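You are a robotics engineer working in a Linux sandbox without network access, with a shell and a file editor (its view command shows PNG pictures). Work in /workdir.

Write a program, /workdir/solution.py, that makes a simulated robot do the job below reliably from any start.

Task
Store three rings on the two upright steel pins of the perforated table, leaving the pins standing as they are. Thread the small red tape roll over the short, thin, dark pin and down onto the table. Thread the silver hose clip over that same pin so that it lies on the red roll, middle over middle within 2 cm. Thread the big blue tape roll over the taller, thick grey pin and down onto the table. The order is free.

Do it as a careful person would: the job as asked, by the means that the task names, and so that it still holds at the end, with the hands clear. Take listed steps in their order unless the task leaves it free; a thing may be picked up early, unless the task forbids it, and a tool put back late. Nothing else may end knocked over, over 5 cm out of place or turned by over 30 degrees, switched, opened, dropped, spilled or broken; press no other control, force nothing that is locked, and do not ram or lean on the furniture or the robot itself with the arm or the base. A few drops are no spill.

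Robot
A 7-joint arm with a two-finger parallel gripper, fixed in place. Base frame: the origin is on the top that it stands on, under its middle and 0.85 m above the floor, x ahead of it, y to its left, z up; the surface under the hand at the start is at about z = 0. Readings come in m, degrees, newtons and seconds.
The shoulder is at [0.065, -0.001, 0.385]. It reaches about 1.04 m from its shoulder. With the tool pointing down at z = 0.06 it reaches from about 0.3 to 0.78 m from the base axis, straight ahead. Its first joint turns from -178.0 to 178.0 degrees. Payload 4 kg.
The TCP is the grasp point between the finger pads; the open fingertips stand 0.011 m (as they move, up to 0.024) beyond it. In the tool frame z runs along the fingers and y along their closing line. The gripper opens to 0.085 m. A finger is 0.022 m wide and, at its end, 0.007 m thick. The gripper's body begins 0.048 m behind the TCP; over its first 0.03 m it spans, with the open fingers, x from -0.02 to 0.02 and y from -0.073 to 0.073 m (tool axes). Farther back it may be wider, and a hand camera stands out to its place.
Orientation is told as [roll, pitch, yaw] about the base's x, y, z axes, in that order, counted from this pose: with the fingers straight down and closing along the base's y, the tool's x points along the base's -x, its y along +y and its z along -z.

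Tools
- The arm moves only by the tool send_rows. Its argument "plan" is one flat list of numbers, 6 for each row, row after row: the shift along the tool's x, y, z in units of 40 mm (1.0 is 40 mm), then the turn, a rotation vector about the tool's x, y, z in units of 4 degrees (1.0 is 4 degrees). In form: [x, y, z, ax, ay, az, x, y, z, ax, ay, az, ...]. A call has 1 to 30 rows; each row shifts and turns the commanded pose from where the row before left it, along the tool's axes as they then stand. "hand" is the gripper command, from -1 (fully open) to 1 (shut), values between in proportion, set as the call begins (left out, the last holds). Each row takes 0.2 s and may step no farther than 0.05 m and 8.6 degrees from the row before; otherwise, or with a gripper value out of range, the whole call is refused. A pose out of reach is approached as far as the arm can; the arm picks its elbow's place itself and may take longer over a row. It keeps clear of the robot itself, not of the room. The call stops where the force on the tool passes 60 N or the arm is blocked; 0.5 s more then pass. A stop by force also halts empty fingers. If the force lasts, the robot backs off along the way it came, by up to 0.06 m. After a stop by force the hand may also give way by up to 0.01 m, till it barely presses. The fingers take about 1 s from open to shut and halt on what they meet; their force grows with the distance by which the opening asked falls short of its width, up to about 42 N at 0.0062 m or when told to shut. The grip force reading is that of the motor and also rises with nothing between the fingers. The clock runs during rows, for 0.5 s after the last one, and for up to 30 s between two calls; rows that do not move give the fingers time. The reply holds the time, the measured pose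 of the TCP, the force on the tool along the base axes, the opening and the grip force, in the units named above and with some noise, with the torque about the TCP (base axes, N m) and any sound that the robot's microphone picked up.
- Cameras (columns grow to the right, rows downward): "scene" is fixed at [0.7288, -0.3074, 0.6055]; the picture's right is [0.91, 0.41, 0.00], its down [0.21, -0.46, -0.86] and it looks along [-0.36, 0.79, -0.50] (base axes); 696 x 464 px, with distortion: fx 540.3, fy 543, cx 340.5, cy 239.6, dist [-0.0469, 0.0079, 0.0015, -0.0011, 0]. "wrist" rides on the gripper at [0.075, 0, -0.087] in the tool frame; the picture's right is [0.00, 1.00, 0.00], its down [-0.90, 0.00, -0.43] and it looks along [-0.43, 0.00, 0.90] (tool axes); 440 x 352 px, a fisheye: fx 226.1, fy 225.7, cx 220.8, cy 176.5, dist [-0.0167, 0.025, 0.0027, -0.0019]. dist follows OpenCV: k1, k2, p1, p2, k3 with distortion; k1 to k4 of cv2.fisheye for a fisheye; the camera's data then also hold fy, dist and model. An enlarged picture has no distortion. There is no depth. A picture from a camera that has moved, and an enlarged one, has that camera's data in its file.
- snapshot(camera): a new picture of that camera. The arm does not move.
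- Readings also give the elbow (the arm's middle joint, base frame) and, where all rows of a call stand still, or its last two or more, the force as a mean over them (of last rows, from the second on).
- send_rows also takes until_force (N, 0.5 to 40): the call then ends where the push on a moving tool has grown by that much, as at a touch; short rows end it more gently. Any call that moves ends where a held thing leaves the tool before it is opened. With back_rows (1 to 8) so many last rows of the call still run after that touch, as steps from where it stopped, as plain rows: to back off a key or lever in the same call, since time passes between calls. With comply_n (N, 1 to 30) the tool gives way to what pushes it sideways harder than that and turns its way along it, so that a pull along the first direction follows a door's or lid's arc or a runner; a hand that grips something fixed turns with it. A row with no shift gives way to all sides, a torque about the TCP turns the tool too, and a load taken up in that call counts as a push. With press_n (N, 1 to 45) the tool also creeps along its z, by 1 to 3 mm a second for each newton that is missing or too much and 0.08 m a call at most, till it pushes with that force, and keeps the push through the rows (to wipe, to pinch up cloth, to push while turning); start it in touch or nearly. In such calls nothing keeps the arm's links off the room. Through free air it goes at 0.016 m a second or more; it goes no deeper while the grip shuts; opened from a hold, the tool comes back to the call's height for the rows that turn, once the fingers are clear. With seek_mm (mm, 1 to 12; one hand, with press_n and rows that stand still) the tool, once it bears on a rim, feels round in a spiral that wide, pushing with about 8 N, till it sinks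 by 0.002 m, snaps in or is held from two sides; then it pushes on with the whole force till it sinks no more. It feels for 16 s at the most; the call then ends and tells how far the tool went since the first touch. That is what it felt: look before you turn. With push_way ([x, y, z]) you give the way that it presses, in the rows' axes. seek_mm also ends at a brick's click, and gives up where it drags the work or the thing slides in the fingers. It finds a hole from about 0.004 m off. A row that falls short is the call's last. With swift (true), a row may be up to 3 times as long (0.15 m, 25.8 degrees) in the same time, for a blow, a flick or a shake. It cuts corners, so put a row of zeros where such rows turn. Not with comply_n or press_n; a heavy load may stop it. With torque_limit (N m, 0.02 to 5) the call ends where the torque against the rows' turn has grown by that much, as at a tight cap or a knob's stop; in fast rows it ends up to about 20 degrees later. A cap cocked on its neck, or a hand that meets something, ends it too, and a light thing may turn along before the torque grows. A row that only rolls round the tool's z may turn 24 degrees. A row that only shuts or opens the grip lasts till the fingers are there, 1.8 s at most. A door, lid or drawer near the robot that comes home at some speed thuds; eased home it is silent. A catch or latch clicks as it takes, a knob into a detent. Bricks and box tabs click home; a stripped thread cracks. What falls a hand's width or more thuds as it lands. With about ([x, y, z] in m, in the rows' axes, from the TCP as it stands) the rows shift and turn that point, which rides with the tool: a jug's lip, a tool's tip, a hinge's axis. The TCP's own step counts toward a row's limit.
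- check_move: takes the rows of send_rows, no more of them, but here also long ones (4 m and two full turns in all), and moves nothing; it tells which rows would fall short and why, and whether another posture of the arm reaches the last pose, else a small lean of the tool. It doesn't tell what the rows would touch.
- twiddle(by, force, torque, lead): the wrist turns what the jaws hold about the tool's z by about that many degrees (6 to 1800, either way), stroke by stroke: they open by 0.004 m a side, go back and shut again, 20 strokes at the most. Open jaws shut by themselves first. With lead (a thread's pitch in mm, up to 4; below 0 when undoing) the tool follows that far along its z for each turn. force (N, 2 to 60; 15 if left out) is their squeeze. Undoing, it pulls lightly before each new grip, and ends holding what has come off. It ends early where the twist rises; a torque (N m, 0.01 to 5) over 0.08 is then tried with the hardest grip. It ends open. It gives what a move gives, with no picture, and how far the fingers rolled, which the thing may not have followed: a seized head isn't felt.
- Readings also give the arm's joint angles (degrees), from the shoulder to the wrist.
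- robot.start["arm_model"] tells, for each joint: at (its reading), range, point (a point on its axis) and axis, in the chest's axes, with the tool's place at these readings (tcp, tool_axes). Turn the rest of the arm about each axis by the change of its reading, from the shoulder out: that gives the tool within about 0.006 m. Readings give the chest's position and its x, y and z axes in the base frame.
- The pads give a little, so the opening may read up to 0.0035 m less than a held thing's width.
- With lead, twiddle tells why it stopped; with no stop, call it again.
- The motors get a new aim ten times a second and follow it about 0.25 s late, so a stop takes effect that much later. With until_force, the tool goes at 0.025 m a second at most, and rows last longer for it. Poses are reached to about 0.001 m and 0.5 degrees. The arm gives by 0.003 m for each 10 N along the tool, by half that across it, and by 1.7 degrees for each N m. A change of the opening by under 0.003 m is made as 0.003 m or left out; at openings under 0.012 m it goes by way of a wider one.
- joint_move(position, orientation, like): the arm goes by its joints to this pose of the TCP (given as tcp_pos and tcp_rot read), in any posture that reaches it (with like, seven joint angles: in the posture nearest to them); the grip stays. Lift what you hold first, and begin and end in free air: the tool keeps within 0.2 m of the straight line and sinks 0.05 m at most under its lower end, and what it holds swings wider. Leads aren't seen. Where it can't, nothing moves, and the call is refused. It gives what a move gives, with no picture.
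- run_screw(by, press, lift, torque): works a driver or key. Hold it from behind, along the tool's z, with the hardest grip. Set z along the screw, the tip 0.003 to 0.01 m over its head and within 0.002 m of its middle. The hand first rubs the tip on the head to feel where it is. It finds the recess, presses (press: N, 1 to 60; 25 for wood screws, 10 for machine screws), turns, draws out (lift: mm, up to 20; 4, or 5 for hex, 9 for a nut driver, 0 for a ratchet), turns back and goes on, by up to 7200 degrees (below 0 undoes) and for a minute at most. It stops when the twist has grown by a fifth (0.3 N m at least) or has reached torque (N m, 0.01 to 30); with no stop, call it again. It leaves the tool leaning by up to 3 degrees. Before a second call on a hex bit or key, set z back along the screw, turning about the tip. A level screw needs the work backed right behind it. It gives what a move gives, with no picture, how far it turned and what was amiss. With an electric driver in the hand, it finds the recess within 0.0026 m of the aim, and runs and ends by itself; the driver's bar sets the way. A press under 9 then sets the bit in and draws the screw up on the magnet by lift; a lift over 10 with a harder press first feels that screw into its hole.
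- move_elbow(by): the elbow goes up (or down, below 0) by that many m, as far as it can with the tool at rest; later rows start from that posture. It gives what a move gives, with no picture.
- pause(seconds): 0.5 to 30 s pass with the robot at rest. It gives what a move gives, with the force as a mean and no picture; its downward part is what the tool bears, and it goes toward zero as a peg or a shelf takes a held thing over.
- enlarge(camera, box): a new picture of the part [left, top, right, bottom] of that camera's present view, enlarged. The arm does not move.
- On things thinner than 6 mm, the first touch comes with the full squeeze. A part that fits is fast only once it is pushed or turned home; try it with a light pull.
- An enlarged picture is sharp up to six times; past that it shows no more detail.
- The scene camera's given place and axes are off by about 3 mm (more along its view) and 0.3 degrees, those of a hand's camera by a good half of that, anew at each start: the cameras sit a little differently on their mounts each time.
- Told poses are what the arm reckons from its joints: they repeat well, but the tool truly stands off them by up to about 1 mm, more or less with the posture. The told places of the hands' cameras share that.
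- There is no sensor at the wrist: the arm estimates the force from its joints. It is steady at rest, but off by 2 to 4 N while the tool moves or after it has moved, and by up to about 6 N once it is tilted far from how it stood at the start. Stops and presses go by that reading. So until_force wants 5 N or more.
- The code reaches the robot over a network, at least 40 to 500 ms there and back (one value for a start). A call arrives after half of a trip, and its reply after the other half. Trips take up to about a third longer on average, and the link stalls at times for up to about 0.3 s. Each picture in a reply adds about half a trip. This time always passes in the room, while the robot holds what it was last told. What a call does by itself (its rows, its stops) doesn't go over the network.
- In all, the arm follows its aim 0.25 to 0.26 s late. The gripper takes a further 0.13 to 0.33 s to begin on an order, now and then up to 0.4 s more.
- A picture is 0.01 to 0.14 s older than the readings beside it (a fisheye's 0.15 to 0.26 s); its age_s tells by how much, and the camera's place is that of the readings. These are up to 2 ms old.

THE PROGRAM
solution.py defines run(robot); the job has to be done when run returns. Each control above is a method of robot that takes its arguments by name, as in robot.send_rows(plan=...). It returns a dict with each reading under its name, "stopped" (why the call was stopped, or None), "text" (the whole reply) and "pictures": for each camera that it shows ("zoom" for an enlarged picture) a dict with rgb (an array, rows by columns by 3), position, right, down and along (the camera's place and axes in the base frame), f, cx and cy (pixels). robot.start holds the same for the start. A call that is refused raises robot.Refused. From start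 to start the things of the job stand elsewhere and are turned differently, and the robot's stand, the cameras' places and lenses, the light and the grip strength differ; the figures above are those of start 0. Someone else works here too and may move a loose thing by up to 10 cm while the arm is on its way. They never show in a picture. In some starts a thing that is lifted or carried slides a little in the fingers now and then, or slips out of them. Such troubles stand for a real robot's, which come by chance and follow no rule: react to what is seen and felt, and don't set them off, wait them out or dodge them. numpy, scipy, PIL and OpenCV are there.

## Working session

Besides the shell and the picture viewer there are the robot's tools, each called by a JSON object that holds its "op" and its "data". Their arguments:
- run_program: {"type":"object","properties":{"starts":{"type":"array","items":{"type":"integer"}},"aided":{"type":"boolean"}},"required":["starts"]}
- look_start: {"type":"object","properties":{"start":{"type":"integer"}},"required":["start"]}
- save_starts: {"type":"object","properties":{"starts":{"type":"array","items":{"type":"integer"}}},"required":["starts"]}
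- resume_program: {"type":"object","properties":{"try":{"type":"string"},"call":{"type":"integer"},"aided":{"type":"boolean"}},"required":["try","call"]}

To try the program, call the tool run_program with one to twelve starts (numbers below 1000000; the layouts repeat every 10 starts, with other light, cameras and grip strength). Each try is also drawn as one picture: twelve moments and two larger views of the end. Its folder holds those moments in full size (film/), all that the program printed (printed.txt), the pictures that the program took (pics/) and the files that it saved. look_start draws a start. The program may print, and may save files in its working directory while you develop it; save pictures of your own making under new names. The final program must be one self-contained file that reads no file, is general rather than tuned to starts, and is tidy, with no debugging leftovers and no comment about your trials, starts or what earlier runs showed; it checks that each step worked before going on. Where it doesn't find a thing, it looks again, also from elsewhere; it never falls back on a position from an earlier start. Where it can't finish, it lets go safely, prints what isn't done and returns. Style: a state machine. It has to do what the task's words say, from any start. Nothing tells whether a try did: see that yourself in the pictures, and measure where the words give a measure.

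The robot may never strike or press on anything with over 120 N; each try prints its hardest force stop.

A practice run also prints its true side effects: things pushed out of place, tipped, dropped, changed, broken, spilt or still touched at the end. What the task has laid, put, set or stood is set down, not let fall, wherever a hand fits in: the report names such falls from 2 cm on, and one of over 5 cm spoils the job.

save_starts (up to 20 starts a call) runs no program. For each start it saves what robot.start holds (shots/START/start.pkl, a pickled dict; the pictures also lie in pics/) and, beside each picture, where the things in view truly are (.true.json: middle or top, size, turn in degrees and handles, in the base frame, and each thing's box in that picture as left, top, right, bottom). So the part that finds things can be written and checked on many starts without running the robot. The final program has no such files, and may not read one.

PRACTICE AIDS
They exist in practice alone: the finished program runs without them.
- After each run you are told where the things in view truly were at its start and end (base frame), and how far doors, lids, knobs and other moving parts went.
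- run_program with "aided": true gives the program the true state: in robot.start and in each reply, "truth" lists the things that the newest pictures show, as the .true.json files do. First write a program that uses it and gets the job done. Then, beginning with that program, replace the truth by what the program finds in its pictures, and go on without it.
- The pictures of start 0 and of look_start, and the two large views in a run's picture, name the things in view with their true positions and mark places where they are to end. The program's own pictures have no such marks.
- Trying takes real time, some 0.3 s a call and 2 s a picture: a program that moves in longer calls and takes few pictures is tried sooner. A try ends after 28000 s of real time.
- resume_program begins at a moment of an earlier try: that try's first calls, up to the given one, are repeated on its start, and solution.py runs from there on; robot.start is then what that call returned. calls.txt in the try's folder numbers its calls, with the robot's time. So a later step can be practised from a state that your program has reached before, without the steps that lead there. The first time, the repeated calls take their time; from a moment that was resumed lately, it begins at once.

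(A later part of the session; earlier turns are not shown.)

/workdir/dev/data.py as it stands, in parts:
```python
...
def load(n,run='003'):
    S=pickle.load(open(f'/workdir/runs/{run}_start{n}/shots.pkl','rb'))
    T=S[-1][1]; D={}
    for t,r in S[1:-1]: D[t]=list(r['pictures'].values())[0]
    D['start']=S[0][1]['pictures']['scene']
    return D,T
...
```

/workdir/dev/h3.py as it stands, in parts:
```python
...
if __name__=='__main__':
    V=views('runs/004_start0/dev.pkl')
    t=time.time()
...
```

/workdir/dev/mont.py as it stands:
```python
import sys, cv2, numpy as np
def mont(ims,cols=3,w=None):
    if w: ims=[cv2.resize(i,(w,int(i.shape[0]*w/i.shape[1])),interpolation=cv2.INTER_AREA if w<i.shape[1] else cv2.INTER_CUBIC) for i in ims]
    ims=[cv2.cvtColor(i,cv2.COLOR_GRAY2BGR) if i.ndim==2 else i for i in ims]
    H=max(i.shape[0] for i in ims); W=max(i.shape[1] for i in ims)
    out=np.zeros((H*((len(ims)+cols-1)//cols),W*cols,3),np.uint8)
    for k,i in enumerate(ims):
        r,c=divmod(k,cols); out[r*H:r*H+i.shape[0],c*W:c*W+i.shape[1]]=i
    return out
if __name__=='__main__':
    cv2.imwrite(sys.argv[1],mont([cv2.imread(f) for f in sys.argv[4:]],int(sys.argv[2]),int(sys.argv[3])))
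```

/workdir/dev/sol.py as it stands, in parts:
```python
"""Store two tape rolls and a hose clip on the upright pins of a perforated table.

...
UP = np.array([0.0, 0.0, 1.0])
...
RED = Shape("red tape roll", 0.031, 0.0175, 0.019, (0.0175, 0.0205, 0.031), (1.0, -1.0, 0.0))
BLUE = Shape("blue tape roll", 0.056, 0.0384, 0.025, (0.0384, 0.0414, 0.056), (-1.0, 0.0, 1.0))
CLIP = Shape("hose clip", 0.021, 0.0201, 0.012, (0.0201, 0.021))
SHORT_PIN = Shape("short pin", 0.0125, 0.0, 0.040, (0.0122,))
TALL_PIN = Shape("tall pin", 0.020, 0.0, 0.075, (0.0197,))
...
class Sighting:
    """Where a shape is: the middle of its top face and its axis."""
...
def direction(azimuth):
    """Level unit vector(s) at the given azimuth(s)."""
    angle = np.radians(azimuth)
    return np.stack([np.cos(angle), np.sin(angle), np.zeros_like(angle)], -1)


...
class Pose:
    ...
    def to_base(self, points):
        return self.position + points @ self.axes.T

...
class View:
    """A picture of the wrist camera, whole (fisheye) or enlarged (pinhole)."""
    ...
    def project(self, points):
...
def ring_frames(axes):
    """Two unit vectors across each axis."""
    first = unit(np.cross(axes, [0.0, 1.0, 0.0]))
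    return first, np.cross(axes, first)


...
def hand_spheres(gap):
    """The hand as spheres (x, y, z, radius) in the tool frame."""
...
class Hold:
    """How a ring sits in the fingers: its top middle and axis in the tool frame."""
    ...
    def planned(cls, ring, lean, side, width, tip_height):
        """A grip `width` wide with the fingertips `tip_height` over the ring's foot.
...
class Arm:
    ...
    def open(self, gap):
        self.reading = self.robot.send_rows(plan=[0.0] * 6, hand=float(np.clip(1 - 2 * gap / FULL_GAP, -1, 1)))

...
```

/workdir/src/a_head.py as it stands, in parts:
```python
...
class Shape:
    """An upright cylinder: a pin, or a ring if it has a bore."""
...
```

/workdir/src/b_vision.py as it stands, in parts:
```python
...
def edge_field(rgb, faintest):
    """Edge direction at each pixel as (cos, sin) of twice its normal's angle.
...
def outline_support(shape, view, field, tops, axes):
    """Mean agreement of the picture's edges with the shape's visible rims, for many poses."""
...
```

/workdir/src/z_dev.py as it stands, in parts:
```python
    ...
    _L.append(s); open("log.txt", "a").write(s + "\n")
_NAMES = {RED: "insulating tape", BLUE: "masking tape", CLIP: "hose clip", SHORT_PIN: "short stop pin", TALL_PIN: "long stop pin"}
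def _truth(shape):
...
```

```bash
cd /workdir; cat > dev/lg.sh <<'EOF'
#!/bin/bash
# brief log: states, fits, stops
grep -E "^==|^!!|fit |plan_|mount|stopped|route|move n" runs/$1/log.txt | sed -e 's/ q\[[^]]*\]//' -e 's/ tape roll//' -e 's/hose //' | cut -c1-${2:-150}
EOF
chmod +x dev/lg.sh; dev/lg.sh 008_start11 | tail -n +12
```

```text
  fit red -> [(594.7,357.1,19.0) tilt0 s0.94] TRUE (594.0,356.0,19.5) tilt0 yaw-49.0 0.2s
== PICK red t89.0 
  plan_grip  -> (Hold((-0.1,0.0,3.4) ax[0.09, 0.0, -1.0] gap62.0) <(594.5,357.0,22.4) h24 l5>) 0.1s
  fit red -> [(624.7,313.4,19.0) tilt0 s0.44] TRUE (625.0,313.0,19.5) tilt0 yaw-47.0 0.3s
  fit red -> [(624.8,313.4,19.0) tilt1 s0.44] TRUE (625.0,313.0,19.5) tilt0 yaw-47.0 0.6s
  fit red -> [(594.8,355.5,10.3) tilt43 s0.21] TRUE (625.0,313.0,19.5) tilt0 yaw-47.0 0.4s
== LOCATE red t92.4 
  fit red -> [(625.4,313.4,19.0) tilt0 s0.59] TRUE (625.0,313.0,19.5) tilt0 yaw-47.0 0.2s
  fit red -> [(625.4,313.4,19.1) tilt1 s0.59] TRUE (625.0,313.0,19.5) tilt0 yaw-47.0 0.4s
  fit red -> [(595.3,357.1,15.8) tilt43 s0.22] TRUE (625.0,313.0,19.5) tilt0 yaw-47.0 0.5s
== SEARCH red t96.7 
  fit red -> [(625.6,313.8,19.0) tilt0 s0.94] TRUE (625.0,313.0,19.5) tilt0 yaw-47.0 0.3s
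== PICK red t103.1 
  plan_grip  -> (Hold((-0.1,0.0,3.4) ax[0.09, 0.0, -1.0] gap62.0) <(625.5,313.7,22.4) h29 l5>) 0.1s
  fit red -> [(624.7,313.7,19.0) tilt0 s0.91] TRUE (625.0,313.0,19.5) tilt0 yaw-47.0 0.3s
  fit red -> [(623.7,313.5,54.5) tilt1 s0.88] TRUE (624.0,313.0,53.5) tilt0 yaw-46.0 0.2s
== CARRY red t115.0 Hold((-1.0,-0.4,2.6) ax[0.09, -0.01, -1.0] gap62.0)
  fit red -> [(500.9,401.1,70.3) tilt0 s0.88] TRUE (501.0,401.0,69.5) tilt0 yaw-33.0 0.3s
== THREAD red t118.5 Hold((-1.1,-0.5,3.1) ax[0.09, -0.01, -1.0] gap62.0)
== SEAT red t121.9 Hold((-1.1,-0.5,3.1) ax[0.09, -0.01, -1.0] gap62.0)
    #72 t126.6 send n9 {'until_force': 6} (501.0,401.0,23.0) [-0.8, 5.3, -137.8] F[-0.3, -1.8, 2.4] gap59.9/40.7 e0.58 stopped in row 6: the force on 
  fit red -> [(500.3,400.9,19.8) tilt2 s0.62] TRUE (500.0,401.0,19.5) tilt1 yaw-33.0 0.3s
  fit red -> [(500.2,400.9,19.7) tilt1 s0.62] TRUE (500.0,401.0,19.5) tilt1 yaw-33.0 0.5s
== RELEASE red t126.6 Hold((-0.9,-0.3,3.2) ax[0.11, 0.0, -0.99] gap62.0)
== LOCATE red t132.1 
  fit red -> [(500.8,401.0,19.0) tilt0 s0.80] TRUE (501.0,401.0,19.5) tilt0 yaw-33.0 0.3s
== CHOOSE red t134.9 
== LOCATE clip t134.9 
  fit clip -> [(479.6,562.7,12.0) tilt0 s0.86] TRUE (479.3,562.4,12.0) tilt0 yaw169.0 0.2s
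== PICK clip t137.9 
  plan_grip  -> (Hold((-0.6,0.0,12.7) ax[0.09, 0.0, -1.0] gap42.0) <(479.6,562.2,24.7) h93 l5>) 0.1s
  fit clip -> [(478.9,562.9,12.0) tilt0 s0.71] TRUE (479.3,562.4,12.0) tilt0 yaw169.0 0.2s
  fit clip -> [(479.0,562.5,11.6) tilt2 s0.77] TRUE (479.3,562.4,12.0) tilt0 yaw169.0 0.6s
  fit clip -> [(479.0,562.3,11.1) tilt2 s0.77] TRUE (479.3,562.4,12.0) tilt0 yaw169.0 0.4s
  fit clip -> [(478.9,560.6,43.1) tilt4 s0.63] TRUE (479.3,563.4,48.0) tilt0 yaw169.0 0.2s
  fit clip -> [(478.9,560.5,42.9) tilt4 s0.63] TRUE (479.3,563.4,48.0) tilt0 yaw169.0 0.5s
== CARRY clip t152.2 Hold((-3.5,-0.2,16.8) ax[0.15, 0.03, -0.99] gap42.0)
  route (<(478.9,562.7,60.2) h93 l5> <(539.5,488.8,70.7) h58 l7> <(501.1,401.3,81.2) h22 l9> <(501.1,401.3,81.2) h22 l9>) 0.1s
  fit clip -> [(499.6,400.7,61.7) tilt3 s0.63] TRUE (502.3,400.5,68.0) tilt4 yaw98.0 0.2s
  fit clip -> [(499.6,400.8,61.8) tilt3 s0.63] TRUE (502.3,400.5,68.0) tilt4 yaw98.0 0.7s
== THREAD clip t158.8 Hold((-4.0,-0.6,18.1) ax[0.18, -0.02, -0.98] gap42.0)
== SEAT clip t162.9 Hold((-4.0,-0.6,18.1) ax[0.18, -0.02, -0.98] gap42.0)
  fit clip -> [(498.1,399.9,22.4) tilt9 s0.65] TRUE (503.3,400.5,32.0) tilt3 yaw97.0 0.2s
  fit clip -> [(497.9,399.9,22.2) tilt9 s0.65] TRUE (503.3,400.5,32.0) tilt3 yaw97.0 0.7s
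== RELEASE clip t167.1 Hold((-7.1,-1.0,20.9) ax[0.32, -0.08, -0.94] gap42.0)
== LOCATE clip t171.9 
  fit clip -> [(504.2,396.8,31.0) tilt0 s0.91] TRUE (504.3,396.5,31.0) tilt0 yaw97.0 0.3s
== CHOOSE clip t175.9 
== LOCATE blue t175.9 
  fit blue -> [(609.9,611.2,25.0) tilt0 s0.93] TRUE (609.0,610.0,25.5) tilt0 yaw144.0 0.2s
== PICK blue t179.0 
  plan_grip  -> (Hold((2.1,-45.5,10.5) ax[0.64, 0.0, -0.77] gap21.0) <(608.0,565.0,31.7) h8 l40>) 0.1s
  fit blue -> [(608.5,610.7,25.0) tilt0 s0.74] TRUE (609.0,610.0,25.5) tilt0 yaw144.0 0.2s
  fit blue -> [(608.6,610.6,25.7) tilt0 s0.75] TRUE (609.0,610.0,25.5) tilt0 yaw144.0 1.0s
  fit blue -> [(608.6,610.6,25.8) tilt1 s0.75] TRUE (609.0,610.0,25.5) tilt0 yaw144.0 0.6s
  fit blue -> [(611.6,608.1,52.6) tilt22 s0.56] TRUE (620.0,603.0,29.5) tilt1 yaw128.0 0.3s
  fit blue -> [(615.9,611.7,42.8) tilt18 s0.67] TRUE (620.0,603.0,29.5) tilt1 yaw128.0 0.6s
== CARRY blue t194.4 Hold((-4.5,-44.6,29.1) ax[0.49, -0.27, -0.83] gap21.0)
  route (<(606.9,565.2,140.0) h8 l40> <(394.1,530.3,140.0) h86 l34> <(394.1,530.3,126.5) h86 l34>) 0.7s
    #113 t197.0 send n7  (606.6,565.4,68.2) [-0.4, 40.3, -172.3] F[-3.0, -3.0, 3.3] gap0.0/33.9 e0.48 stopped in row 1: the held thing left the tool; 
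!! Stuck stopped in row 1: the held thing left the tool; the commanded pose is now the measured one
== RECOVER blue t197.0 Hold((-4.5,-44.6,29.1) ax[0.49, -0.27, -0.83] gap21.0)
== LOCATE blue t199.3 
  fit blue -> [(622.2,604.9,25.0) tilt0 s0.93] TRUE (621.0,604.0,25.5) tilt0 yaw127.0 0.2s
== PICK blue t204.8 
  plan_grip  -> (Hold((2.1,-45.5,10.5) ax[0.64, 0.0, -0.77] gap21.0) <(619.6,558.7,31.7) h7 l40>) 0.1s
  fit blue -> [(621.1,604.5,25.0) tilt0 s0.73] TRUE (621.0,604.0,25.5) tilt0 yaw127.0 0.2s
  fit blue -> [(621.1,604.4,25.1) tilt1 s0.74] TRUE (621.0,604.0,25.5) tilt0 yaw127.0 0.7s
  fit blue -> [(621.1,604.3,25.3) tilt1 s0.74] TRUE (621.0,604.0,25.5) tilt0 yaw127.0 0.4s
  fit blue -> [(620.2,605.5,62.1) tilt2 s0.69] TRUE (620.0,604.0,60.5) tilt0 yaw127.0 0.3s
  fit blue -> [(620.2,605.5,62.1) tilt2 s0.69] TRUE (620.0,604.0,60.5) tilt0 yaw127.0 0.6s
== CARRY blue t219.7 Hold((2.6,-46.9,9.4) ax[0.65, -0.03, -0.76] gap21.0)
  route (<(618.1,558.0,100.0) h7 l40> <(483.5,582.8,107.9) h25 l40> <(367.8,509.5,115.9) h43 l40> <(367.8,509.5,115.9) h43 l40>) 0.5s
  fit blue -> [(342.2,549.4,112.6) tilt1 s0.71] TRUE (342.0,549.0,110.5) tilt2 yaw163.0 0.3s
== THREAD blue t228.7 Hold((3.0,-46.6,9.4) ax[0.66, -0.02, -0.75] gap21.0)
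== SEAT blue t232.2 Hold((3.0,-46.6,9.4) ax[0.66, -0.02, -0.75] gap21.0)
    #133 t233.7 send n4 {'until_force': 7} (362.8,507.8,85.9) [-1.1, 41.5, -138.1] F[-0.1, -0.9, 0.5] gap20.3/41.3 e0.60 stopped in row 4: the force o
  fit blue -> [(337.9,548.5,81.7) tilt1 s0.71] TRUE (338.0,548.0,79.5) tilt2 yaw163.0 0.2s
== CARRY blue t237.6 Hold((3.7,-46.7,9.8) ax[0.66, -0.03, -0.75] gap21.0)
  fit blue -> [(347.5,542.5,110.9) tilt5 s0.69] TRUE (347.0,543.0,110.5) tilt6 yaw-138.0 0.3s
  fit blue -> [(347.7,542.6,110.9) tilt5 s0.69] TRUE (347.0,543.0,110.5) tilt6 yaw-138.0 2.1s
== THREAD blue t241.9 Hold((2.5,-46.1,11.1) ax[0.61, 0.02, -0.79] gap21.0)
== SEAT blue t247.7 Hold((2.5,-46.1,11.1) ax[0.61, 0.02, -0.79] gap21.0)
    #142 t250.6 send n12 {'until_force': 7} (392.4,537.4,80.0) [1.6, 37.6, -77.3] F[3.0, -1.7, -2.5] gap20.3/41.9 e0.60 stopped in row 3: the force on
  fit blue -> [(345.7,537.3,73.2) tilt2 s0.68] TRUE (346.0,536.0,71.5) tilt1 yaw-139.0 0.2s
  fit blue -> [(345.7,537.3,73.1) tilt2 s0.68] TRUE (346.0,536.0,71.5) tilt1 yaw-139.0 2.0s
== CARRY blue t256.9 Hold((3.9,-45.9,10.3) ax[0.64, 0.0, -0.77] gap21.0)
  fit blue -> [(354.8,541.2,112.1) tilt3 s0.69] TRUE (354.0,542.0,110.5) tilt4 yaw-98.0 0.2s
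  fit blue -> [(354.8,541.1,111.9) tilt3 s0.69] TRUE (354.0,542.0,110.5) tilt4 yaw-98.0 1.3s
== THREAD blue t260.2 Hold((2.5,-45.6,9.2) ax[0.6, 0.02, -0.8] gap21.0)
== SEAT blue t264.9 Hold((2.5,-45.6,9.2) ax[0.6, 0.02, -0.8] gap21.0)
    #150 t267.0 send n5 {'until_force': 7} (389.7,569.7,84.5) [1.4, 37.0, -37.3] F[4.3, -0.2, -1.5] gap20.3/41.6 e0.51 stopped in row 5: the force on 
  fit blue -> [(355.1,539.5,76.5) tilt2 s0.68] TRUE (355.0,539.0,76.5) tilt1 yaw-99.0 0.2s
  fit blue -> [(355.1,539.6,76.7) tilt2 s0.68] TRUE (355.0,539.0,76.5) tilt1 yaw-99.0 2.3s
== CARRY blue t273.5 Hold((2.5,-45.3,10.8) ax[0.62, 0.05, -0.78] gap21.0)
== PUT_DOWN blue t273.5 Hold((2.5,-45.3,10.8) ax[0.62, 0.05, -0.78] gap21.0)
  plan_put_down  -> None 0.0s
    #154 t277.0 send n30 {'until_force': 6} (388.8,570.2,85.8) [1.4, 37.0, -37.4] F[3.7, 0.3, -0.8] gap20.3/41.5 e0.51 stopped in row 14: the force on
    #165 t295.8 move n0  (432.6,269.9,349.7) [-0.4, 22.1, -144.2] F[-0.7, -1.5, 1.9] gap25.9/0.1 e0.77  
    #169 t300.1 move n0  (356.3,352.5,350.3) [0.4, 21.9, -129.9] F[-1.8, -1.8, 2.3] gap25.9/0.0 e0.72  
    #173 t303.6 move n0  (261.5,413.3,350.4) [-0.5, 22.1, -116.3] F[2.0, -1.1, 1.2] gap25.9/0.0 e0.69  
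== CHOOSE blue t303.6 
== LOCATE blue t303.6 
    #177 t312.0 move n0  (353.5,554.7,135.4) [0.3, -0.2, -117.8] F[0.1, -1.2, 3.9] gap25.9/0.0 e0.60  
  fit blue -> [(354.6,558.7,25.0) tilt0 s0.70] TRUE (354.0,558.0,25.5) tilt0 yaw-82.0 0.3s
  fit blue -> [(354.5,558.9,25.0) tilt2 s0.71] TRUE (354.0,558.0,25.5) tilt0 yaw-82.0 0.6s
  fit blue -> [(354.4,558.9,25.2) tilt2 s0.71] TRUE (354.0,558.0,25.5) tilt0 yaw-82.0 0.6s
== CHOOSE blue t313.9 
== REVIEW blue t313.9 
  fit red -> [(501.9,395.9,19.0) tilt0 s0.77] TRUE (502.0,396.0,18.5) tilt0 yaw-33.0 0.3s
  fit red -> [(502.2,396.3,20.4) tilt0 s0.77] TRUE (502.0,396.0,18.5) tilt0 yaw-33.0 0.8s
  fit red -> [(502.2,396.1,20.0) tilt0 s0.77] TRUE (502.0,396.0,18.5) tilt0 yaw-33.0 0.5s
  fit clip -> [(504.0,396.9,31.0) tilt0 s0.89] TRUE (504.3,396.5,31.0) tilt0 yaw97.0 0.2s
  fit blue -> [(354.6,558.6,25.0) tilt0 s0.71] TRUE (354.0,558.0,25.5) tilt0 yaw-82.0 0.3s
  fit blue -> [(354.7,558.6,26.0) tilt1 s0.72] TRUE (354.0,558.0,25.5) tilt0 yaw-82.0 0.5s
  fit blue -> [(354.8,558.7,26.0) tilt0 s0.71] TRUE (354.0,558.0,25.5) tilt0 yaw-82.0 0.4s
== FINISH blue t325.1 
```

View /workdir/runs/008_start11/film.png

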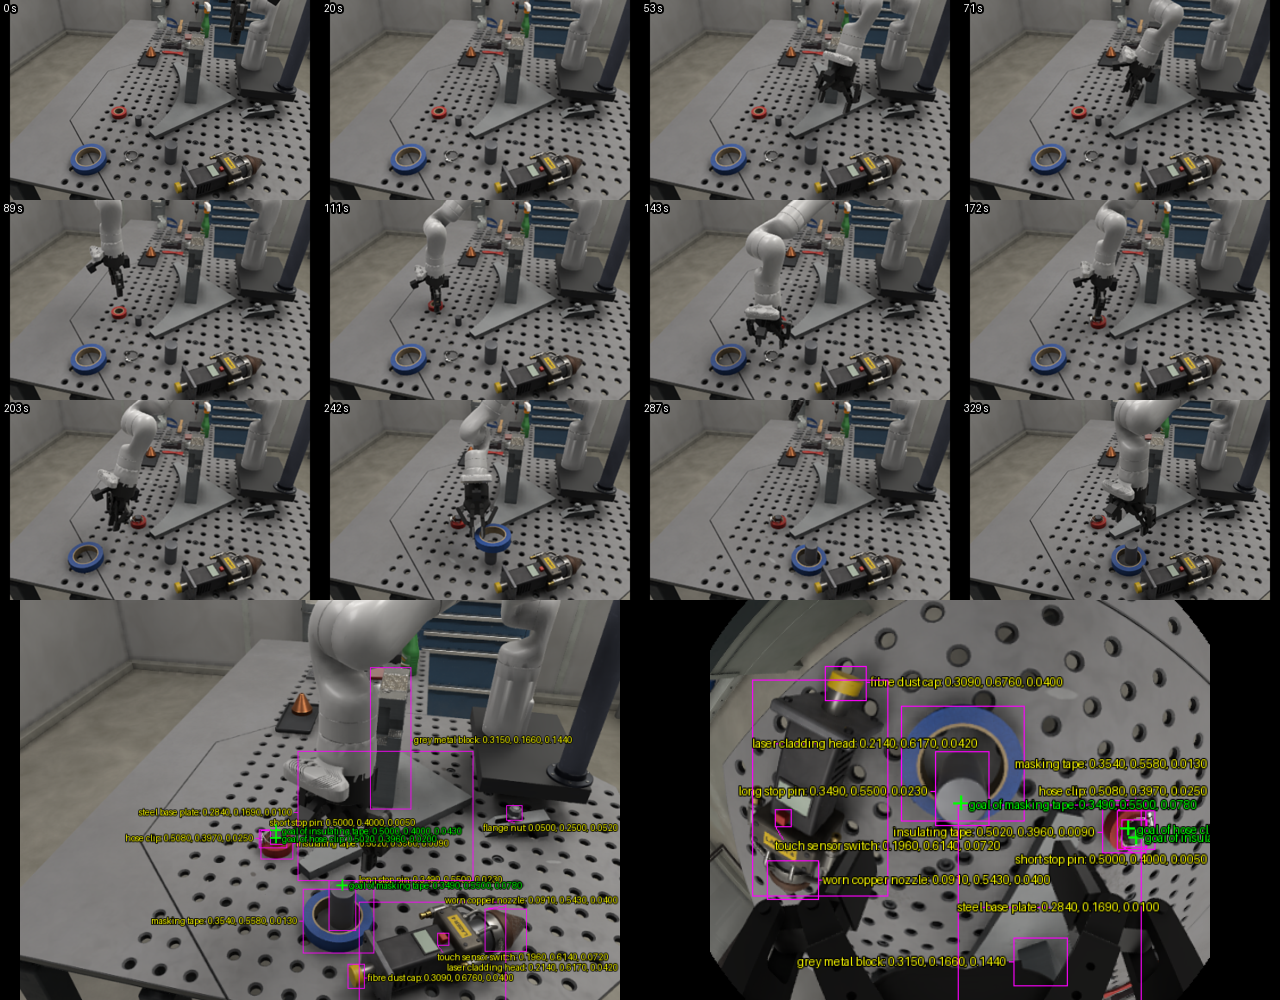

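```bash
cd /workdir; grep -E "#(12[7-9]|13[0-9]|14[0-3]|15[0-7]) " runs/008_start11/log.txt | cut -c1-190; ls runs/008_start11/pics | grep zoom.png | tail -22 | tr '\n' ' '; sed -n '128,136p' runs/008_start11/calls.txt
```

```text
    #127 t223.0 send n5  (618.4,558.3,99.9) [-0.2, 39.7, -172.9] F[-3.0, -2.1, 1.8] gap20.3/41.7 q[70, 73, 35, 59, -1, 28, -58] e0.50  
    #128 t225.9 send n11  (483.8,583.0,107.5) [-1.7, 40.1, -156.3] F[0.2, -2.9, 1.9] gap20.3/41.8 q[81, 63, 31, 84, 3, 6, -52] e0.57  
    #129 t228.7 send n11  (367.8,509.4,116.5) [-2.2, 40.1, -138.6] F[-0.6, -0.9, 0.6] gap20.3/41.6 q[85, 53, 28, 116, 10, -22, -43] e0.64  
    #130 enlarge [41, 91, 269, 328]
    #131 t230.3 send n2 {'until_force': 7} (367.4,509.2,110.1) [-1.5, 41.5, -138.3] F[-0.8, -1.5, 0.6] gap20.3/41.5 q[88, 55, 31, 116, 9, -24, -44] e0.62  
    #132 t232.2 send n6 {'until_force': 7} (367.2,509.7,93.6) [-1.1, 40.8, -138.0] F[0.1, -2.4, 1.1] gap20.3/42.0 q[87, 57, 30, 115, 8, -25, -44] e0.61  
    #133 t233.7 send n4 {'until_force': 7} (362.8,507.8,85.9) [-1.1, 41.5, -138.1] F[-0.1, -0.9, 0.5] gap20.3/41.3 q[89, 59, 31, 116, 6, -27, -44] e0.60 stopped in row 4: the force on the to
    #134 enlarge [41, 91, 269, 328]
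    #135 t235.3 paus n0  (363.5,508.4,85.8) [-1.3, 41.1, -138.4] F[0.9, -2.7, 0.8] gap20.3/42.1 q[88, 58, 30, 116, 7, -26, -44] e0.60  
    #136 t237.6 send n8 {'until_force': 10} (363.5,508.9,114.9) [-1.3, 41.1, -138.3] F[-0.6, -2.0, 0.7] gap20.3/41.9 q[88, 54, 30, 116, 8, -23, -43] e0.63  
    #137 t241.9 send n18  (394.7,543.6,116.3) [-2.0, 41.9, -78.7] F[3.0, -1.0, -2.6] gap20.3/42.5 q[51, 58, 16, 92, 93, -48, -50] e0.61  
    #138 enlarge [40, 89, 269, 327]
    #139 t245.8 send n3 {'until_force': 7} (393.6,543.8,113.8) [1.7, 37.6, -76.8] F[1.0, -1.2, -2.0] gap20.3/42.0 q[55, 56, 17, 93, 94, -43, -52] e0.62  
    #140 t247.7 send n6 {'until_force': 7} (394.3,543.6,98.6) [1.2, 38.1, -77.6] F[2.8, -1.3, -1.9] gap20.3/41.4 q[54, 58, 16, 93, 92, -43, -50] e0.61  
    #141 t249.3 send n5 {'until_force': 7} (393.0,537.9,83.8) [1.4, 37.7, -77.5] F[3.7, -1.8, 0.5] gap20.3/41.1 q[53, 59, 16, 94, 90, -42, -47] e0.60  
    #142 t250.6 send n12 {'until_force': 7} (392.4,537.4,80.0) [1.6, 37.6, -77.3] F[3.0, -1.7, -2.5] gap20.3/41.9 q[53, 59, 15, 94, 90, -42, -46] e0.60 stopped in row 3: the force on the too
    #143 enlarge [43, 91, 270, 326]
    #150 t267.0 send n5 {'until_force': 7} (389.7,569.7,84.5) [1.4, 37.0, -37.3] F[4.3, -0.2, -1.5] gap20.3/41.6 q[51, 72, 18, 55, 122, -73, -54] e0.51 stopped in row 5: the force on the too
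    #151 enlarge [42, 92, 271, 329]
    #152 t270.9 paus n0  (389.5,570.0,85.0) [1.4, 37.0, -37.4] F[4.4, 1.2, -0.8] gap20.3/42.0 q[51, 72, 18, 55, 122, -73, -54] e0.51  
    #153 t273.5 send n10 {'until_force': 10} (389.0,570.1,121.5) [1.4, 37.0, -37.3] F[3.6, -0.2, -2.6] gap20.3/41.8 q[51, 69, 19, 56, 122, -75, -55] e0.54  
    #154 t277.0 send n30 {'until_force': 6} (388.8,570.2,85.8) [1.4, 37.0, -37.4] F[3.7, 0.3, -0.8] gap20.3/41.5 q[51, 72, 19, 55, 121, -73, -54] e0.51 stopped in row 14: the force on the to
    #155 t278.2 send n1 {'hand': 0.39} (388.9,569.8,87.2) [1.5, 37.1, -37.3] F[4.4, 1.0, 1.1] gap25.9/0.0 q[51, 72, 19, 55, 121, -73, -53] e0.51  
    #156 t280.4 send n7 {'until_force': 12} (388.2,569.4,118.9) [1.5, 37.0, -37.3] F[1.7, -0.6, -1.9] gap25.9/0.0 q[51, 69, 19, 56, 122, -75, -55] e0.54  
    #157 t287.1 send n30  (509.6,91.8,336.2) [-0.2, 22.9, -164.8] F[-0.5, -1.5, 2.3] gap25.9/0.0 q[66, 20, 73, 115, 139, -43, -136] e0.78  
124_zoom.png 126_zoom.png 130_zoom.png 136_zoom.png 143_zoom.png 146_zoom.png 152_zoom.png 157_zoom.png 161_zoom.png 166_zoom.png 171_zoom.png 176_zoom.png 180_zoom.png 191_zoom.png 194_zoom.png 198_zoom.png 202_zoom.png 207_zoom.png 211_zoom.png 214_zoom.png 216_zoom.png 218_zoom.png 128 225.9 s send_rows
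129 228.7 s send_rows
130 228.9 s enlarge
131 230.3 s send_rows
132 232.2 s send_rows
133 233.7 s send_rows
134 233.9 s enlarge
135 235.3 s pause
136 237.6 s send_rows
```

```bash
cd /workdir; python3 dev/mont.py /tmp/m.png 3 440 runs/008_start11/pics/{146,157,161,171,180,126}_zoom.png
```

```text
(no output)
```

View /tmp/m.png

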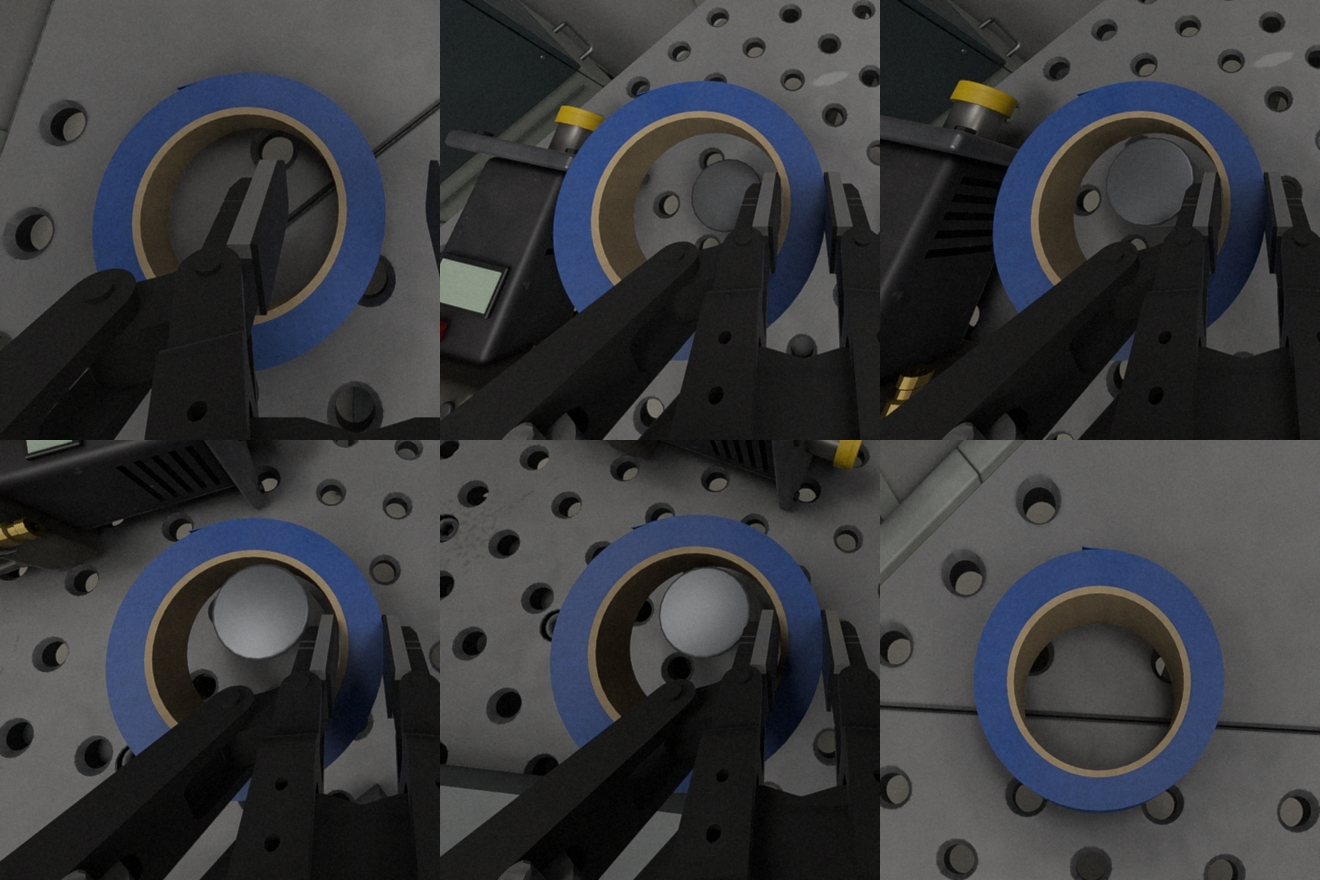

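```bash
cd /workdir; cat dev/t2.py | head -50; cat > dev/t3.py <<'EOF'
exec(open('dev/sol.py').read())
np.set_printoptions(precision=0,suppress=True,linewidth=200)
for lean in (30,40,45,50):
  for tip in (0.006,):
    hold=Hold.planned(BLUE,lean,1,0.021,tip)
    pose=hold.pose(np.array([0,0,.025]),0)
    S=np.vstack([hand_spheres(.021),hand_spheres(.026)]); P=pose.to_base(S[:,:3]); low=P[:,2]-S[:,3]<.075
    print(lean,tip,'tcp',pose.position*1000)
    for dx in (0,4,8,12,15):
        print(dx,np.array([min(((np.hypot(P[low,0]-dx/1e3,P[low,1]-dy/1e3)-S[low,3]).min()-.02)*1000,18.4-np.hypot(dx,dy)) for dy in range(-14,15,2)]))
EOF
python3 dev/t3.py
```

```text
import sys; sys.path.insert(0,'dev')
from base import *
def tipz(g): return 0.011+np.sqrt(.0575**2-(g/2-.0055)**2)-.044
def finger(g):
    t=tipz(g); h=g/2
    O=np.array([(0.011,h,t),(0.011,h+.008,t),(0.011,h+.015,t-.008),(0.0135,h+.016,t-.03),(0.0135,h+.033,t-.046),(0.0135,h+.034,t-.055),(0.008,h+.036,t-.057),(0.008,.068+.05*g,-.066-.15*g),(0.02,.04,-.09)])
    P=np.vstack([np.linspace(a,b,8) for a,b in zip(O,O[1:])])
    return np.vstack([P*[sx,sy,1] for sx in(-1,-.5,0,.5,1) for sy in(-1,1)])
for lean in (0,15,20,25,30,35,40,45):
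  for low in (0.003,0.007,0.011):
    R=frame(0,lean); th=np.radians(lean); g=.021
    corner=R@np.array([-.011,0,tipz(g)])
    back=-(0.025-low)*np.tan(th); front=min(.022*np.cos(th),(0.025-low)/max(np.tan(th),1e-6))
    mid=(back+front)/2
    tcp=np.array([-mid,-0.046,low])-corner
    P=np.vstack([finger(g),finger(g+.008)])@R.T+tcp
    best=(-1,)
    for ox in np.arange(-.018,.0181,.001):
        for oy in np.arange(-.018,.0181,.001):
            c1=.018-np.hypot(ox,oy)
            if c1<0: continue
            d=np.hypot(P[:,0]-ox,P[:,1]-oy)-.02; dz=P[:,2]-.075
            c2=np.where((d<0)&(dz<0),np.maximum(d,dz),np.hypot(np.maximum(d,0),np.maximum(dz,0))).min()
            if min(c1,c2)>best[0]: best=(min(c1,c2),ox,oy)
    print(lean,low,np.round(np.array(best)*1000,1), 'mid',round(mid*1000,1))
30 0.006 tcp [ -6. -46.  33.]
0 [-19. -19. -19. -19. -18. -17. -17. -16. -15. -14. -13. -11. -10.  -8.  -6.]
4 [-17. -17. -16. -15. -15. -14. -13. -12. -12. -11. -10.  -9.  -7.  -6.  -4.]
8 [-17. -15. -13. -12. -11. -10.  -9.  -9.  -8.  -7.  -7.  -6.  -4.  -3.  -2.]
12 [-16. -14. -12. -10.  -8.  -7.  -6.  -5.  -4.  -4.  -3.  -2.  -1.  -0.  -0.]
15 [-15. -14. -12. -10.  -8.  -6.  -4.  -2.  -2.  -1.   0.   1.   0.  -1.  -2.]
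40 0.006 tcp [ -8. -46.  32.]
0 [-17. -16. -15. -14. -13. -13. -11. -11. -10.  -9.  -8.  -7.  -6.  -4.  -3.]
4 [-17. -15. -13. -11. -10.  -9.  -8.  -7.  -6.  -5.  -4.  -3.  -2.  -1.   0.]
8 [-17. -15. -13. -11.  -9.  -7.  -5.  -4.  -3.  -2.  -1.   0.   1.   2.   2.]
12 [-16. -14. -12. -10.  -8.  -6.  -4.  -2.  -0.   2.   3.   4.   3.   1.  -0.]
15 [-14. -13. -11.  -9.  -8.  -6.  -4.  -2.   0.   2.   2.   1.   0.  -1.  -2.]
45 0.006 tcp [ -9. -46.  31.]
0 [-17. -15. -13. -12. -11. -10.  -9.  -8.  -7.  -6.  -5.  -4.  -3.  -2.  -1.]
4 [-17. -15. -13. -11.  -9.  -7.  -6.  -5.  -4.  -3.  -2.  -1.   0.   1.   2.]
8 [-16. -14. -13. -11.  -9.  -7.  -5.  -3.  -1.   1.   2.   3.   4.   4.   2.]
12 [-16. -14. -12. -10.  -8.  -6.  -4.  -2.  -0.   2.   4.   4.   3.   1.  -0.]
15 [-14. -12. -11.  -9.  -7.  -5.  -4.  -2.   0.   2.   2.   1.   0.  -1.  -2.]
50 0.006 tcp [-12. -46.  30.]
0 [-17. -15. -13. -11.  -9.  -7.  -6.  -5.  -4.  -3.  -2.  -1.   1.   2.   3.]
4 [-17. -15. -13. -11.  -9.  -7.  -5.  -3.  -1.   1.   2.   3.   4.   5.   4.]
8 [-16. -14. -12. -10.  -8.  -6.  -4.  -2.  -0.   2.   4.   6.   6.   4.   2.]
12 [-15. -13. -11. -10.  -8.  -6.  -4.  -2.  -0.   2.   4.   4.   3.   1.  -0.]
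15 [-12. -11. -10.  -8.  -6.  -5.  -3.  -1.   1.   3.   2.   1.   0.  -1.  -2.]
```

```bash
cd /workdir; cat > dev/ov.py <<'EOF'
import sys,pickle; sys.path.insert(0,'dev')
from mont import mont
exec(open('dev/sol.py').read())
SH={s.name:s for s in (RED,BLUE,CLIP,SHORT_PIN,TALL_PIN)}
NAMES = {RED: "insulating tape", BLUE: "masking tape", CLIP: "hose clip", SHORT_PIN: "short stop pin", TALL_PIN: "long stop pin"}
def mkview(d):
    v=View.__new__(View); v.__dict__.update(d); return v
def fits(run):
    out=[]; last=None
    for name,a,r,T,line,state in pickle.load(open(f'runs/{run}/dev.pkl','rb'))['fits']:
        sh=SH[a[0]]; t=T.get(NAMES[sh]); c=None
        if t:
            c=np.array(t['centre'],float); c[2]+=t['size'][2]/2
            if sh is CLIP: c-=0.0037*direction(t['yaw']-90.0)
        out.append(dict(shape=sh,view=mkview(a[1]),guess=Sighting(**a[2]),seen=Sighting(**r),true=c,T=t,state=state,first=a[1]['rgb'] is not last))
        last=a[1]['rgb']
    return out
def draw(im,v,sh,s,col):
    f,g=ring_frames(s.axis); o=direction(np.arange(0,360,10.))[:,:2]@np.array([f,g])
    for d in (0,sh.height):
        for p in v.project(s.top-d*s.axis+sh.radius*o): cv2.circle(im,(int(p[0]*8),int(p[1]*8)),8,col,-1,cv2.LINE_AA,3)
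def pic(f,gain=1.4):
    im=np.uint8(np.clip(f['view'].rgb[...,::-1]*gain,0,255)).copy()
    draw(im,f['view'],f['shape'],f['seen'],(0,255,255))
    if f['true'] is not None: draw(im,f['view'],f['shape'],Sighting(f['true'],UP),(0,255,0))
    cv2.putText(im,f"{f['state']} {f['seen'].score:.2f}",(5,20),0,.6,(255,255,255),1)
    return im
if __name__=='__main__':
    F=[f for r in sys.argv[2:] for f in fits(r) if sys.argv[1] in f['shape'].name and f['first']]
    cv2.imwrite('/tmp/m.png',mont([pic(f) for f in F[:12]],4 if len(F)>9 else 3,400))
EOF
python3 dev/ov.py clip 008_start11
```

```text
(no output)
```

View /tmp/m.png

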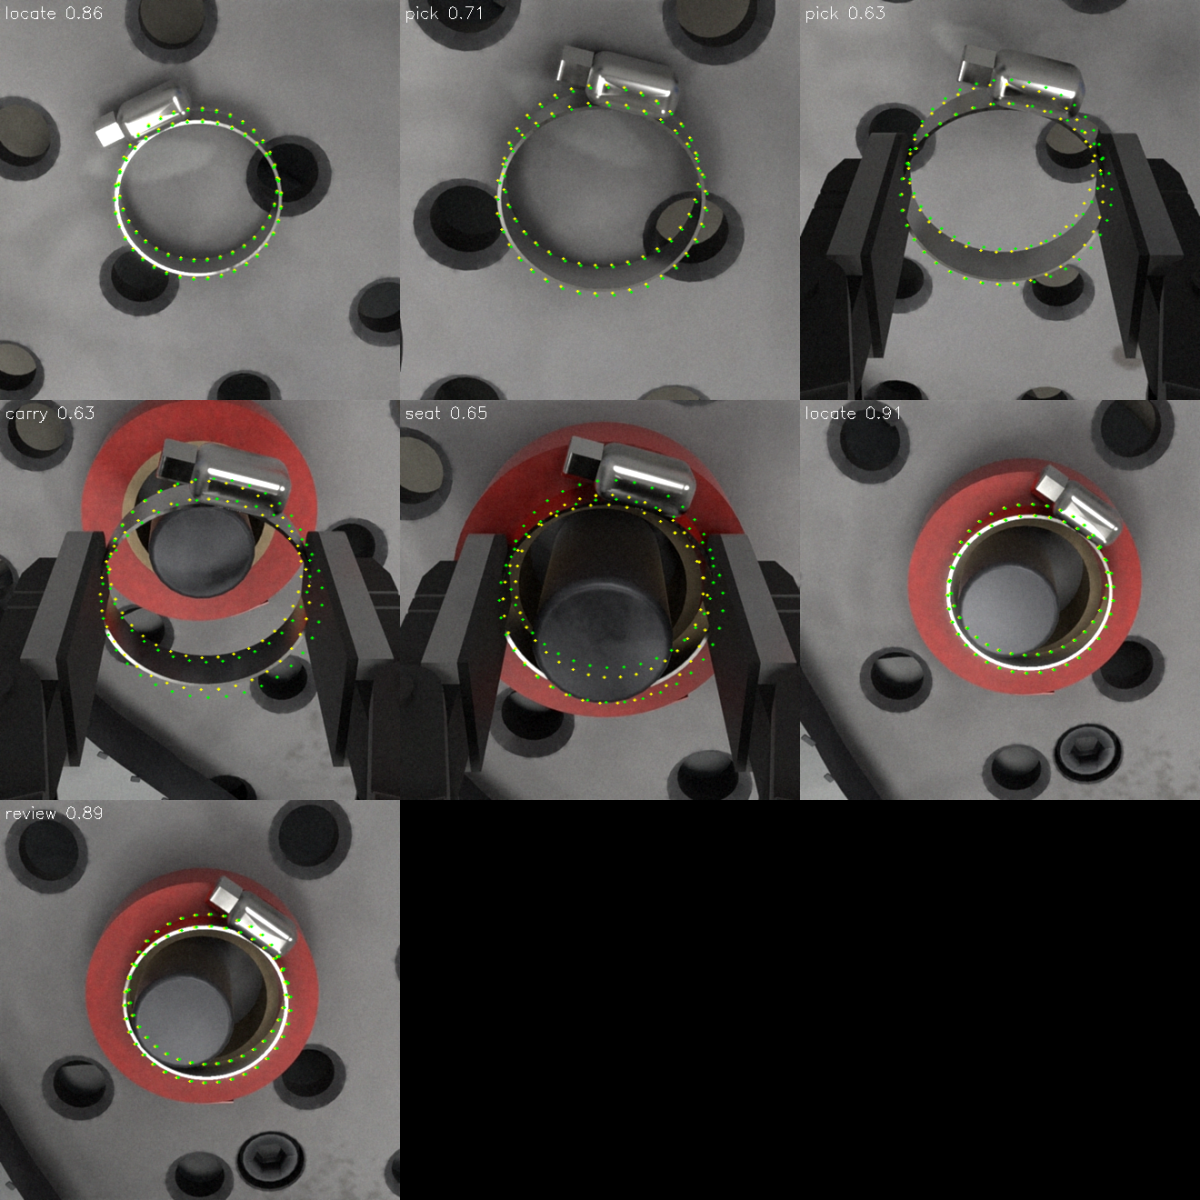

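```bash
cd /workdir; cat > dev/c1.py <<'EOF'
import sys; sys.path.insert(0,'dev')
from ov import *
from scipy.optimize import minimize
F=[f for r in ('008_start11','004_start0') for f in fits(r) if f['shape'] is CLIP and f['first'] and f['state']!='seat' and f['T']['tilt']<2]
print(F[0]['T'])
for f in F: f['field']=cv2.GaussianBlur(edge_field(f['view'].rgb,0.004),(0,0),0.8)
dx,dy=np.meshgrid(*[np.arange(-.003,.0031,.0003)]*2); D=np.c_[dx.ravel(),dy.ravel(),0*dx.ravel()]
def score(r,b,h,dz,show=False):
    sh=Shape('c',r,b,h,(b,r)); out=[]
    for f in F:
        tops=f['true']+D-[0,0,dz]
        s=outline_support(sh,f['view'],f['field'],tops,np.tile(UP,(len(D),1))); out.append(s.max())
        if show: print(f['state'],round(s.max(),2),np.round(D[s.argmax()]*1000,1))
    return np.mean(out)
res=[]
for r in (.0200,.0203,.0206,.0209,.0212):
  for w in (.0006,.0009):
    for h in (.008,.009,.010,.011,.012):
      for dz in (0,.0015,.003):
        if h+dz<=.0121: res.append((score(r,r-w,h,dz),r,w,h,dz))
res.sort(reverse=True)
for x in res[:8]: print(np.round(x,4))
_,r,w,h,dz=res[0]; score(r,r-w,h,dz,True)
EOF
python3 dev/c1.py
```

```text
{'name': 'hose clip', 'centre': [0.48, 0.566, 0.006], 'size': [0.042, 0.049, 0.012], 'yaw': 169.0, 'tilt': 0, 'foot_top_z': [0.0, 0.012]}
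[8.754e-01 2.090e-02 6.000e-04 9.000e-03 3.000e-03]
[8.737e-01 2.090e-02 6.000e-04 9.000e-03 1.500e-03]
[8.729e-01 2.090e-02 6.000e-04 8.000e-03 3.000e-03]
[8.719e-01 2.060e-02 6.000e-04 9.000e-03 0.000e+00]
[8.693e-01 2.060e-02 6.000e-04 8.000e-03 0.000e+00]
[8.692e-01 2.090e-02 6.000e-04 1.000e-02 1.500e-03]
[8.687e-01 2.060e-02 6.000e-04 8.000e-03 1.500e-03]
[8.685e-01 2.120e-02 6.000e-04 9.000e-03 3.000e-03]
locate 0.92 [-0.  -0.3 -0. ]
pick 0.81 [-0.  -0.9 -0. ]
pick 0.74 [-0.3 -1.8 -0. ]
locate 0.94 [-0.6 -0.  -0. ]
review 0.93 [-1.5  0.3 -0. ]
locate 0.92 [-0.9 -1.8 -0. ]
pick 0.88 [-2.1 -2.1 -0. ]
```

```bash
cd /workdir; python3 -c "
import pickle;s=pickle.load(open('shots/0/start.pkl','rb'));print(s['arm_model'])"; grep -E "^==|send|join|move" runs/008_start11/log.txt | sed -e 's/.*q\[/[/' -e 's/stopped.*//' | awk '/^==/{printf "\n%s %s: ",$2,$3;next}{last=$0; if(c++%2==0)printf "%s",$0}' | sed -e 's/, /,/g' -e 's/  */ /g' | cut -c1-230 | head -50
```

```text
{'at': [83.94, 17.5, -4.06, 91.94, 1.24, 70.73, 91.74], 'range': [[-175.0, 175.0], [-126.0, 126.0], [-175.0, 175.0], [2.0, 145.0], [-175.0, 175.0], [-117.0, 117.0], [-175.0, 175.0]], 'point': [[0.06, 0.0, -0.1283], [0.0653, -0.0006, 0.0], [0.0784, 0.0617, 0.2007], [0.0787, 0.1248, 0.4015], [0.0783, 0.3216, 0.3324], [0.0812, 0.4215, 0.2972], [0.0809, 0.4211, 0.1297]], 'axis': [[0.0, 0.0, 1.0], [-0.9944, 0.1055, 0.0], [-0.0317, -0.2991, -0.9537], [-0.999, 0.0381, 0.0213], [-0.0289, -0.9428, 0.3321], [-0.9995, 0.031, 0.001], [0.001, 0.0022, 1.0]], 'slides': [False, False, False, False, False, False, False], 'tcp': [0.0807, 0.4208, -0.0123], 'tool_axes': [[-1.0, 0.0006, 0.001], [0.0006, 1.0, -0.0022], [-0.001, -0.0022, -1.0]]}

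SURVEY t0.0: [67,19,-3,88,1,74,109] e0.78 [74,2,4,96,0,82,0] e0.81 [61,2,14,96,0,82,1] e0.81 [48,2,23,96,-1,82,1] e0.80 [35,2,33,97,-1,82,2] e0.81 [41,10,22,112,-7,37,7] e0.80 [60,10,12,111,-4,37,4] e0.80 
FIND_PINS t33.3: [64,36,2,114,-8,10,8] e0.73 [69,54,15,63,-13,65,-52] e0.63 [68,42,19,114,-1,10,-38] e0.70 [44,53,4,72,-5,55,-56] e0.64 
CHOOSE t84.9: 
LOCATE red: [30,61,-8,59,7,61,-4] e0.59 
PICK red: [32,63,-4,67,6,45,-14] e0.58 
LOCATE red: [30,61,-8,59,8,61,-4] e0.59 
SEARCH red: [26,61,-7,58,6,61,-3] e0.59 
PICK red: [26,64,-6,65,7,46,-4] e0.57 [26,68,-5,65,7,42,-5] e0.54 [26,64,-6,66,7,45,-4] e0.57 
CARRY red: 
THREAD red: [38,58,-8,80,10,37,-7] e0.61 
SEAT red: [38,61,-7,80,10,34,-7] e0.59 [38,63,-7,79,10,33,-7] e0.58 
RELEASE red: [37,56,-8,80,9,39,-6] e0.62 
LOCATE red: [38,55,-8,73,9,53,-6] e0.63 
CHOOSE red: 
LOCATE hose: 
PICK hose: [50,71,-10,36,9,73,-3] e0.52 [46,74,-18,45,16,59,35] e0.50 [46,77,-17,43,16,57,35] e0.48 
CARRY hose: [41,67,-9,56,10,50,8] e0.55 
THREAD hose: [44,55,2,86,2,29,-23] e0.63 
SEAT hose: [45,57,2,86,2,27,-23] e0.61 [45,58,2,86,2,26,-23] e0.60 
RELEASE hose: [44,54,2,86,2,30,-23] e0.63 
LOCATE hose: [40,53,-6,73,6,54,-5] e0.64 
CHOOSE hose: 
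LOCATE blue: 
PICK blue: [45,59,-6,70,9,32,-6] e0.60 [71,77,36,58,-2,26,-59] e0.48 [72,80,37,57,-3,24,-61] e0.45 
CARRY blue: [72,76,36,59,-2,25,-59] e0.48 
RECOVER blue: [72,76,36,59,-2,25,-59] e0.48 
LOCATE blue: [45,59,-6,69,9,32,-6] e0.60 
PICK blue: [70,76,36,58,-1,27,-59] e0.48 [70,80,36,56,-2,24,-61] e0.45 [70,76,35,58,-1,26,-59] e0.48 
CARRY blue: [81,63,31,84,3,6,-52] e0.57 
THREAD blue: [88,55,31,116,9,-24,-44] e0.62 
SEAT blue: [89,59,31,116,6,-27,-44] e0.60 
CARRY blue: [51,58,16,92,93,-48,-50] e0.61 
THREAD blue: [54,58,16,93,92,-43,-50] e0.61 
SEAT blue: [53,59,15,94,90,-42,-46] e0.60 
CARRY blue: [50,71,18,52,122,-77,-56] e0.52 
THREAD blue: [51,71,19,55,122,-74,-55] e0.52 
SEAT blue: [51,69,19,56,122,-75,-55] e0.54 
CARRY blue: 
PUT_DOWN blue: [51,72,19,55,121,-73,-53] e0.51 [66,20,73,115,139,-43,-136] e0.78 [80,22,77,112,143,-46,-143] e0.77 [96,24,82,112,138,-49,-139] e0.77 [111,37,96,112,124,-62,-126] e0.72 [124,43,102,112,118,-70,-121] e0.69 
CHOOSE blue: 
LOCATE blue: [70,59,18,63,162,-61,-170] e0.60 
CHOOSE blue: 
REVIEW blue: [61,59,38,74,142,-60,-155] e0.60 [79,63,39,63,142,-66,-159] e0.57 
FINISH blue: 
```

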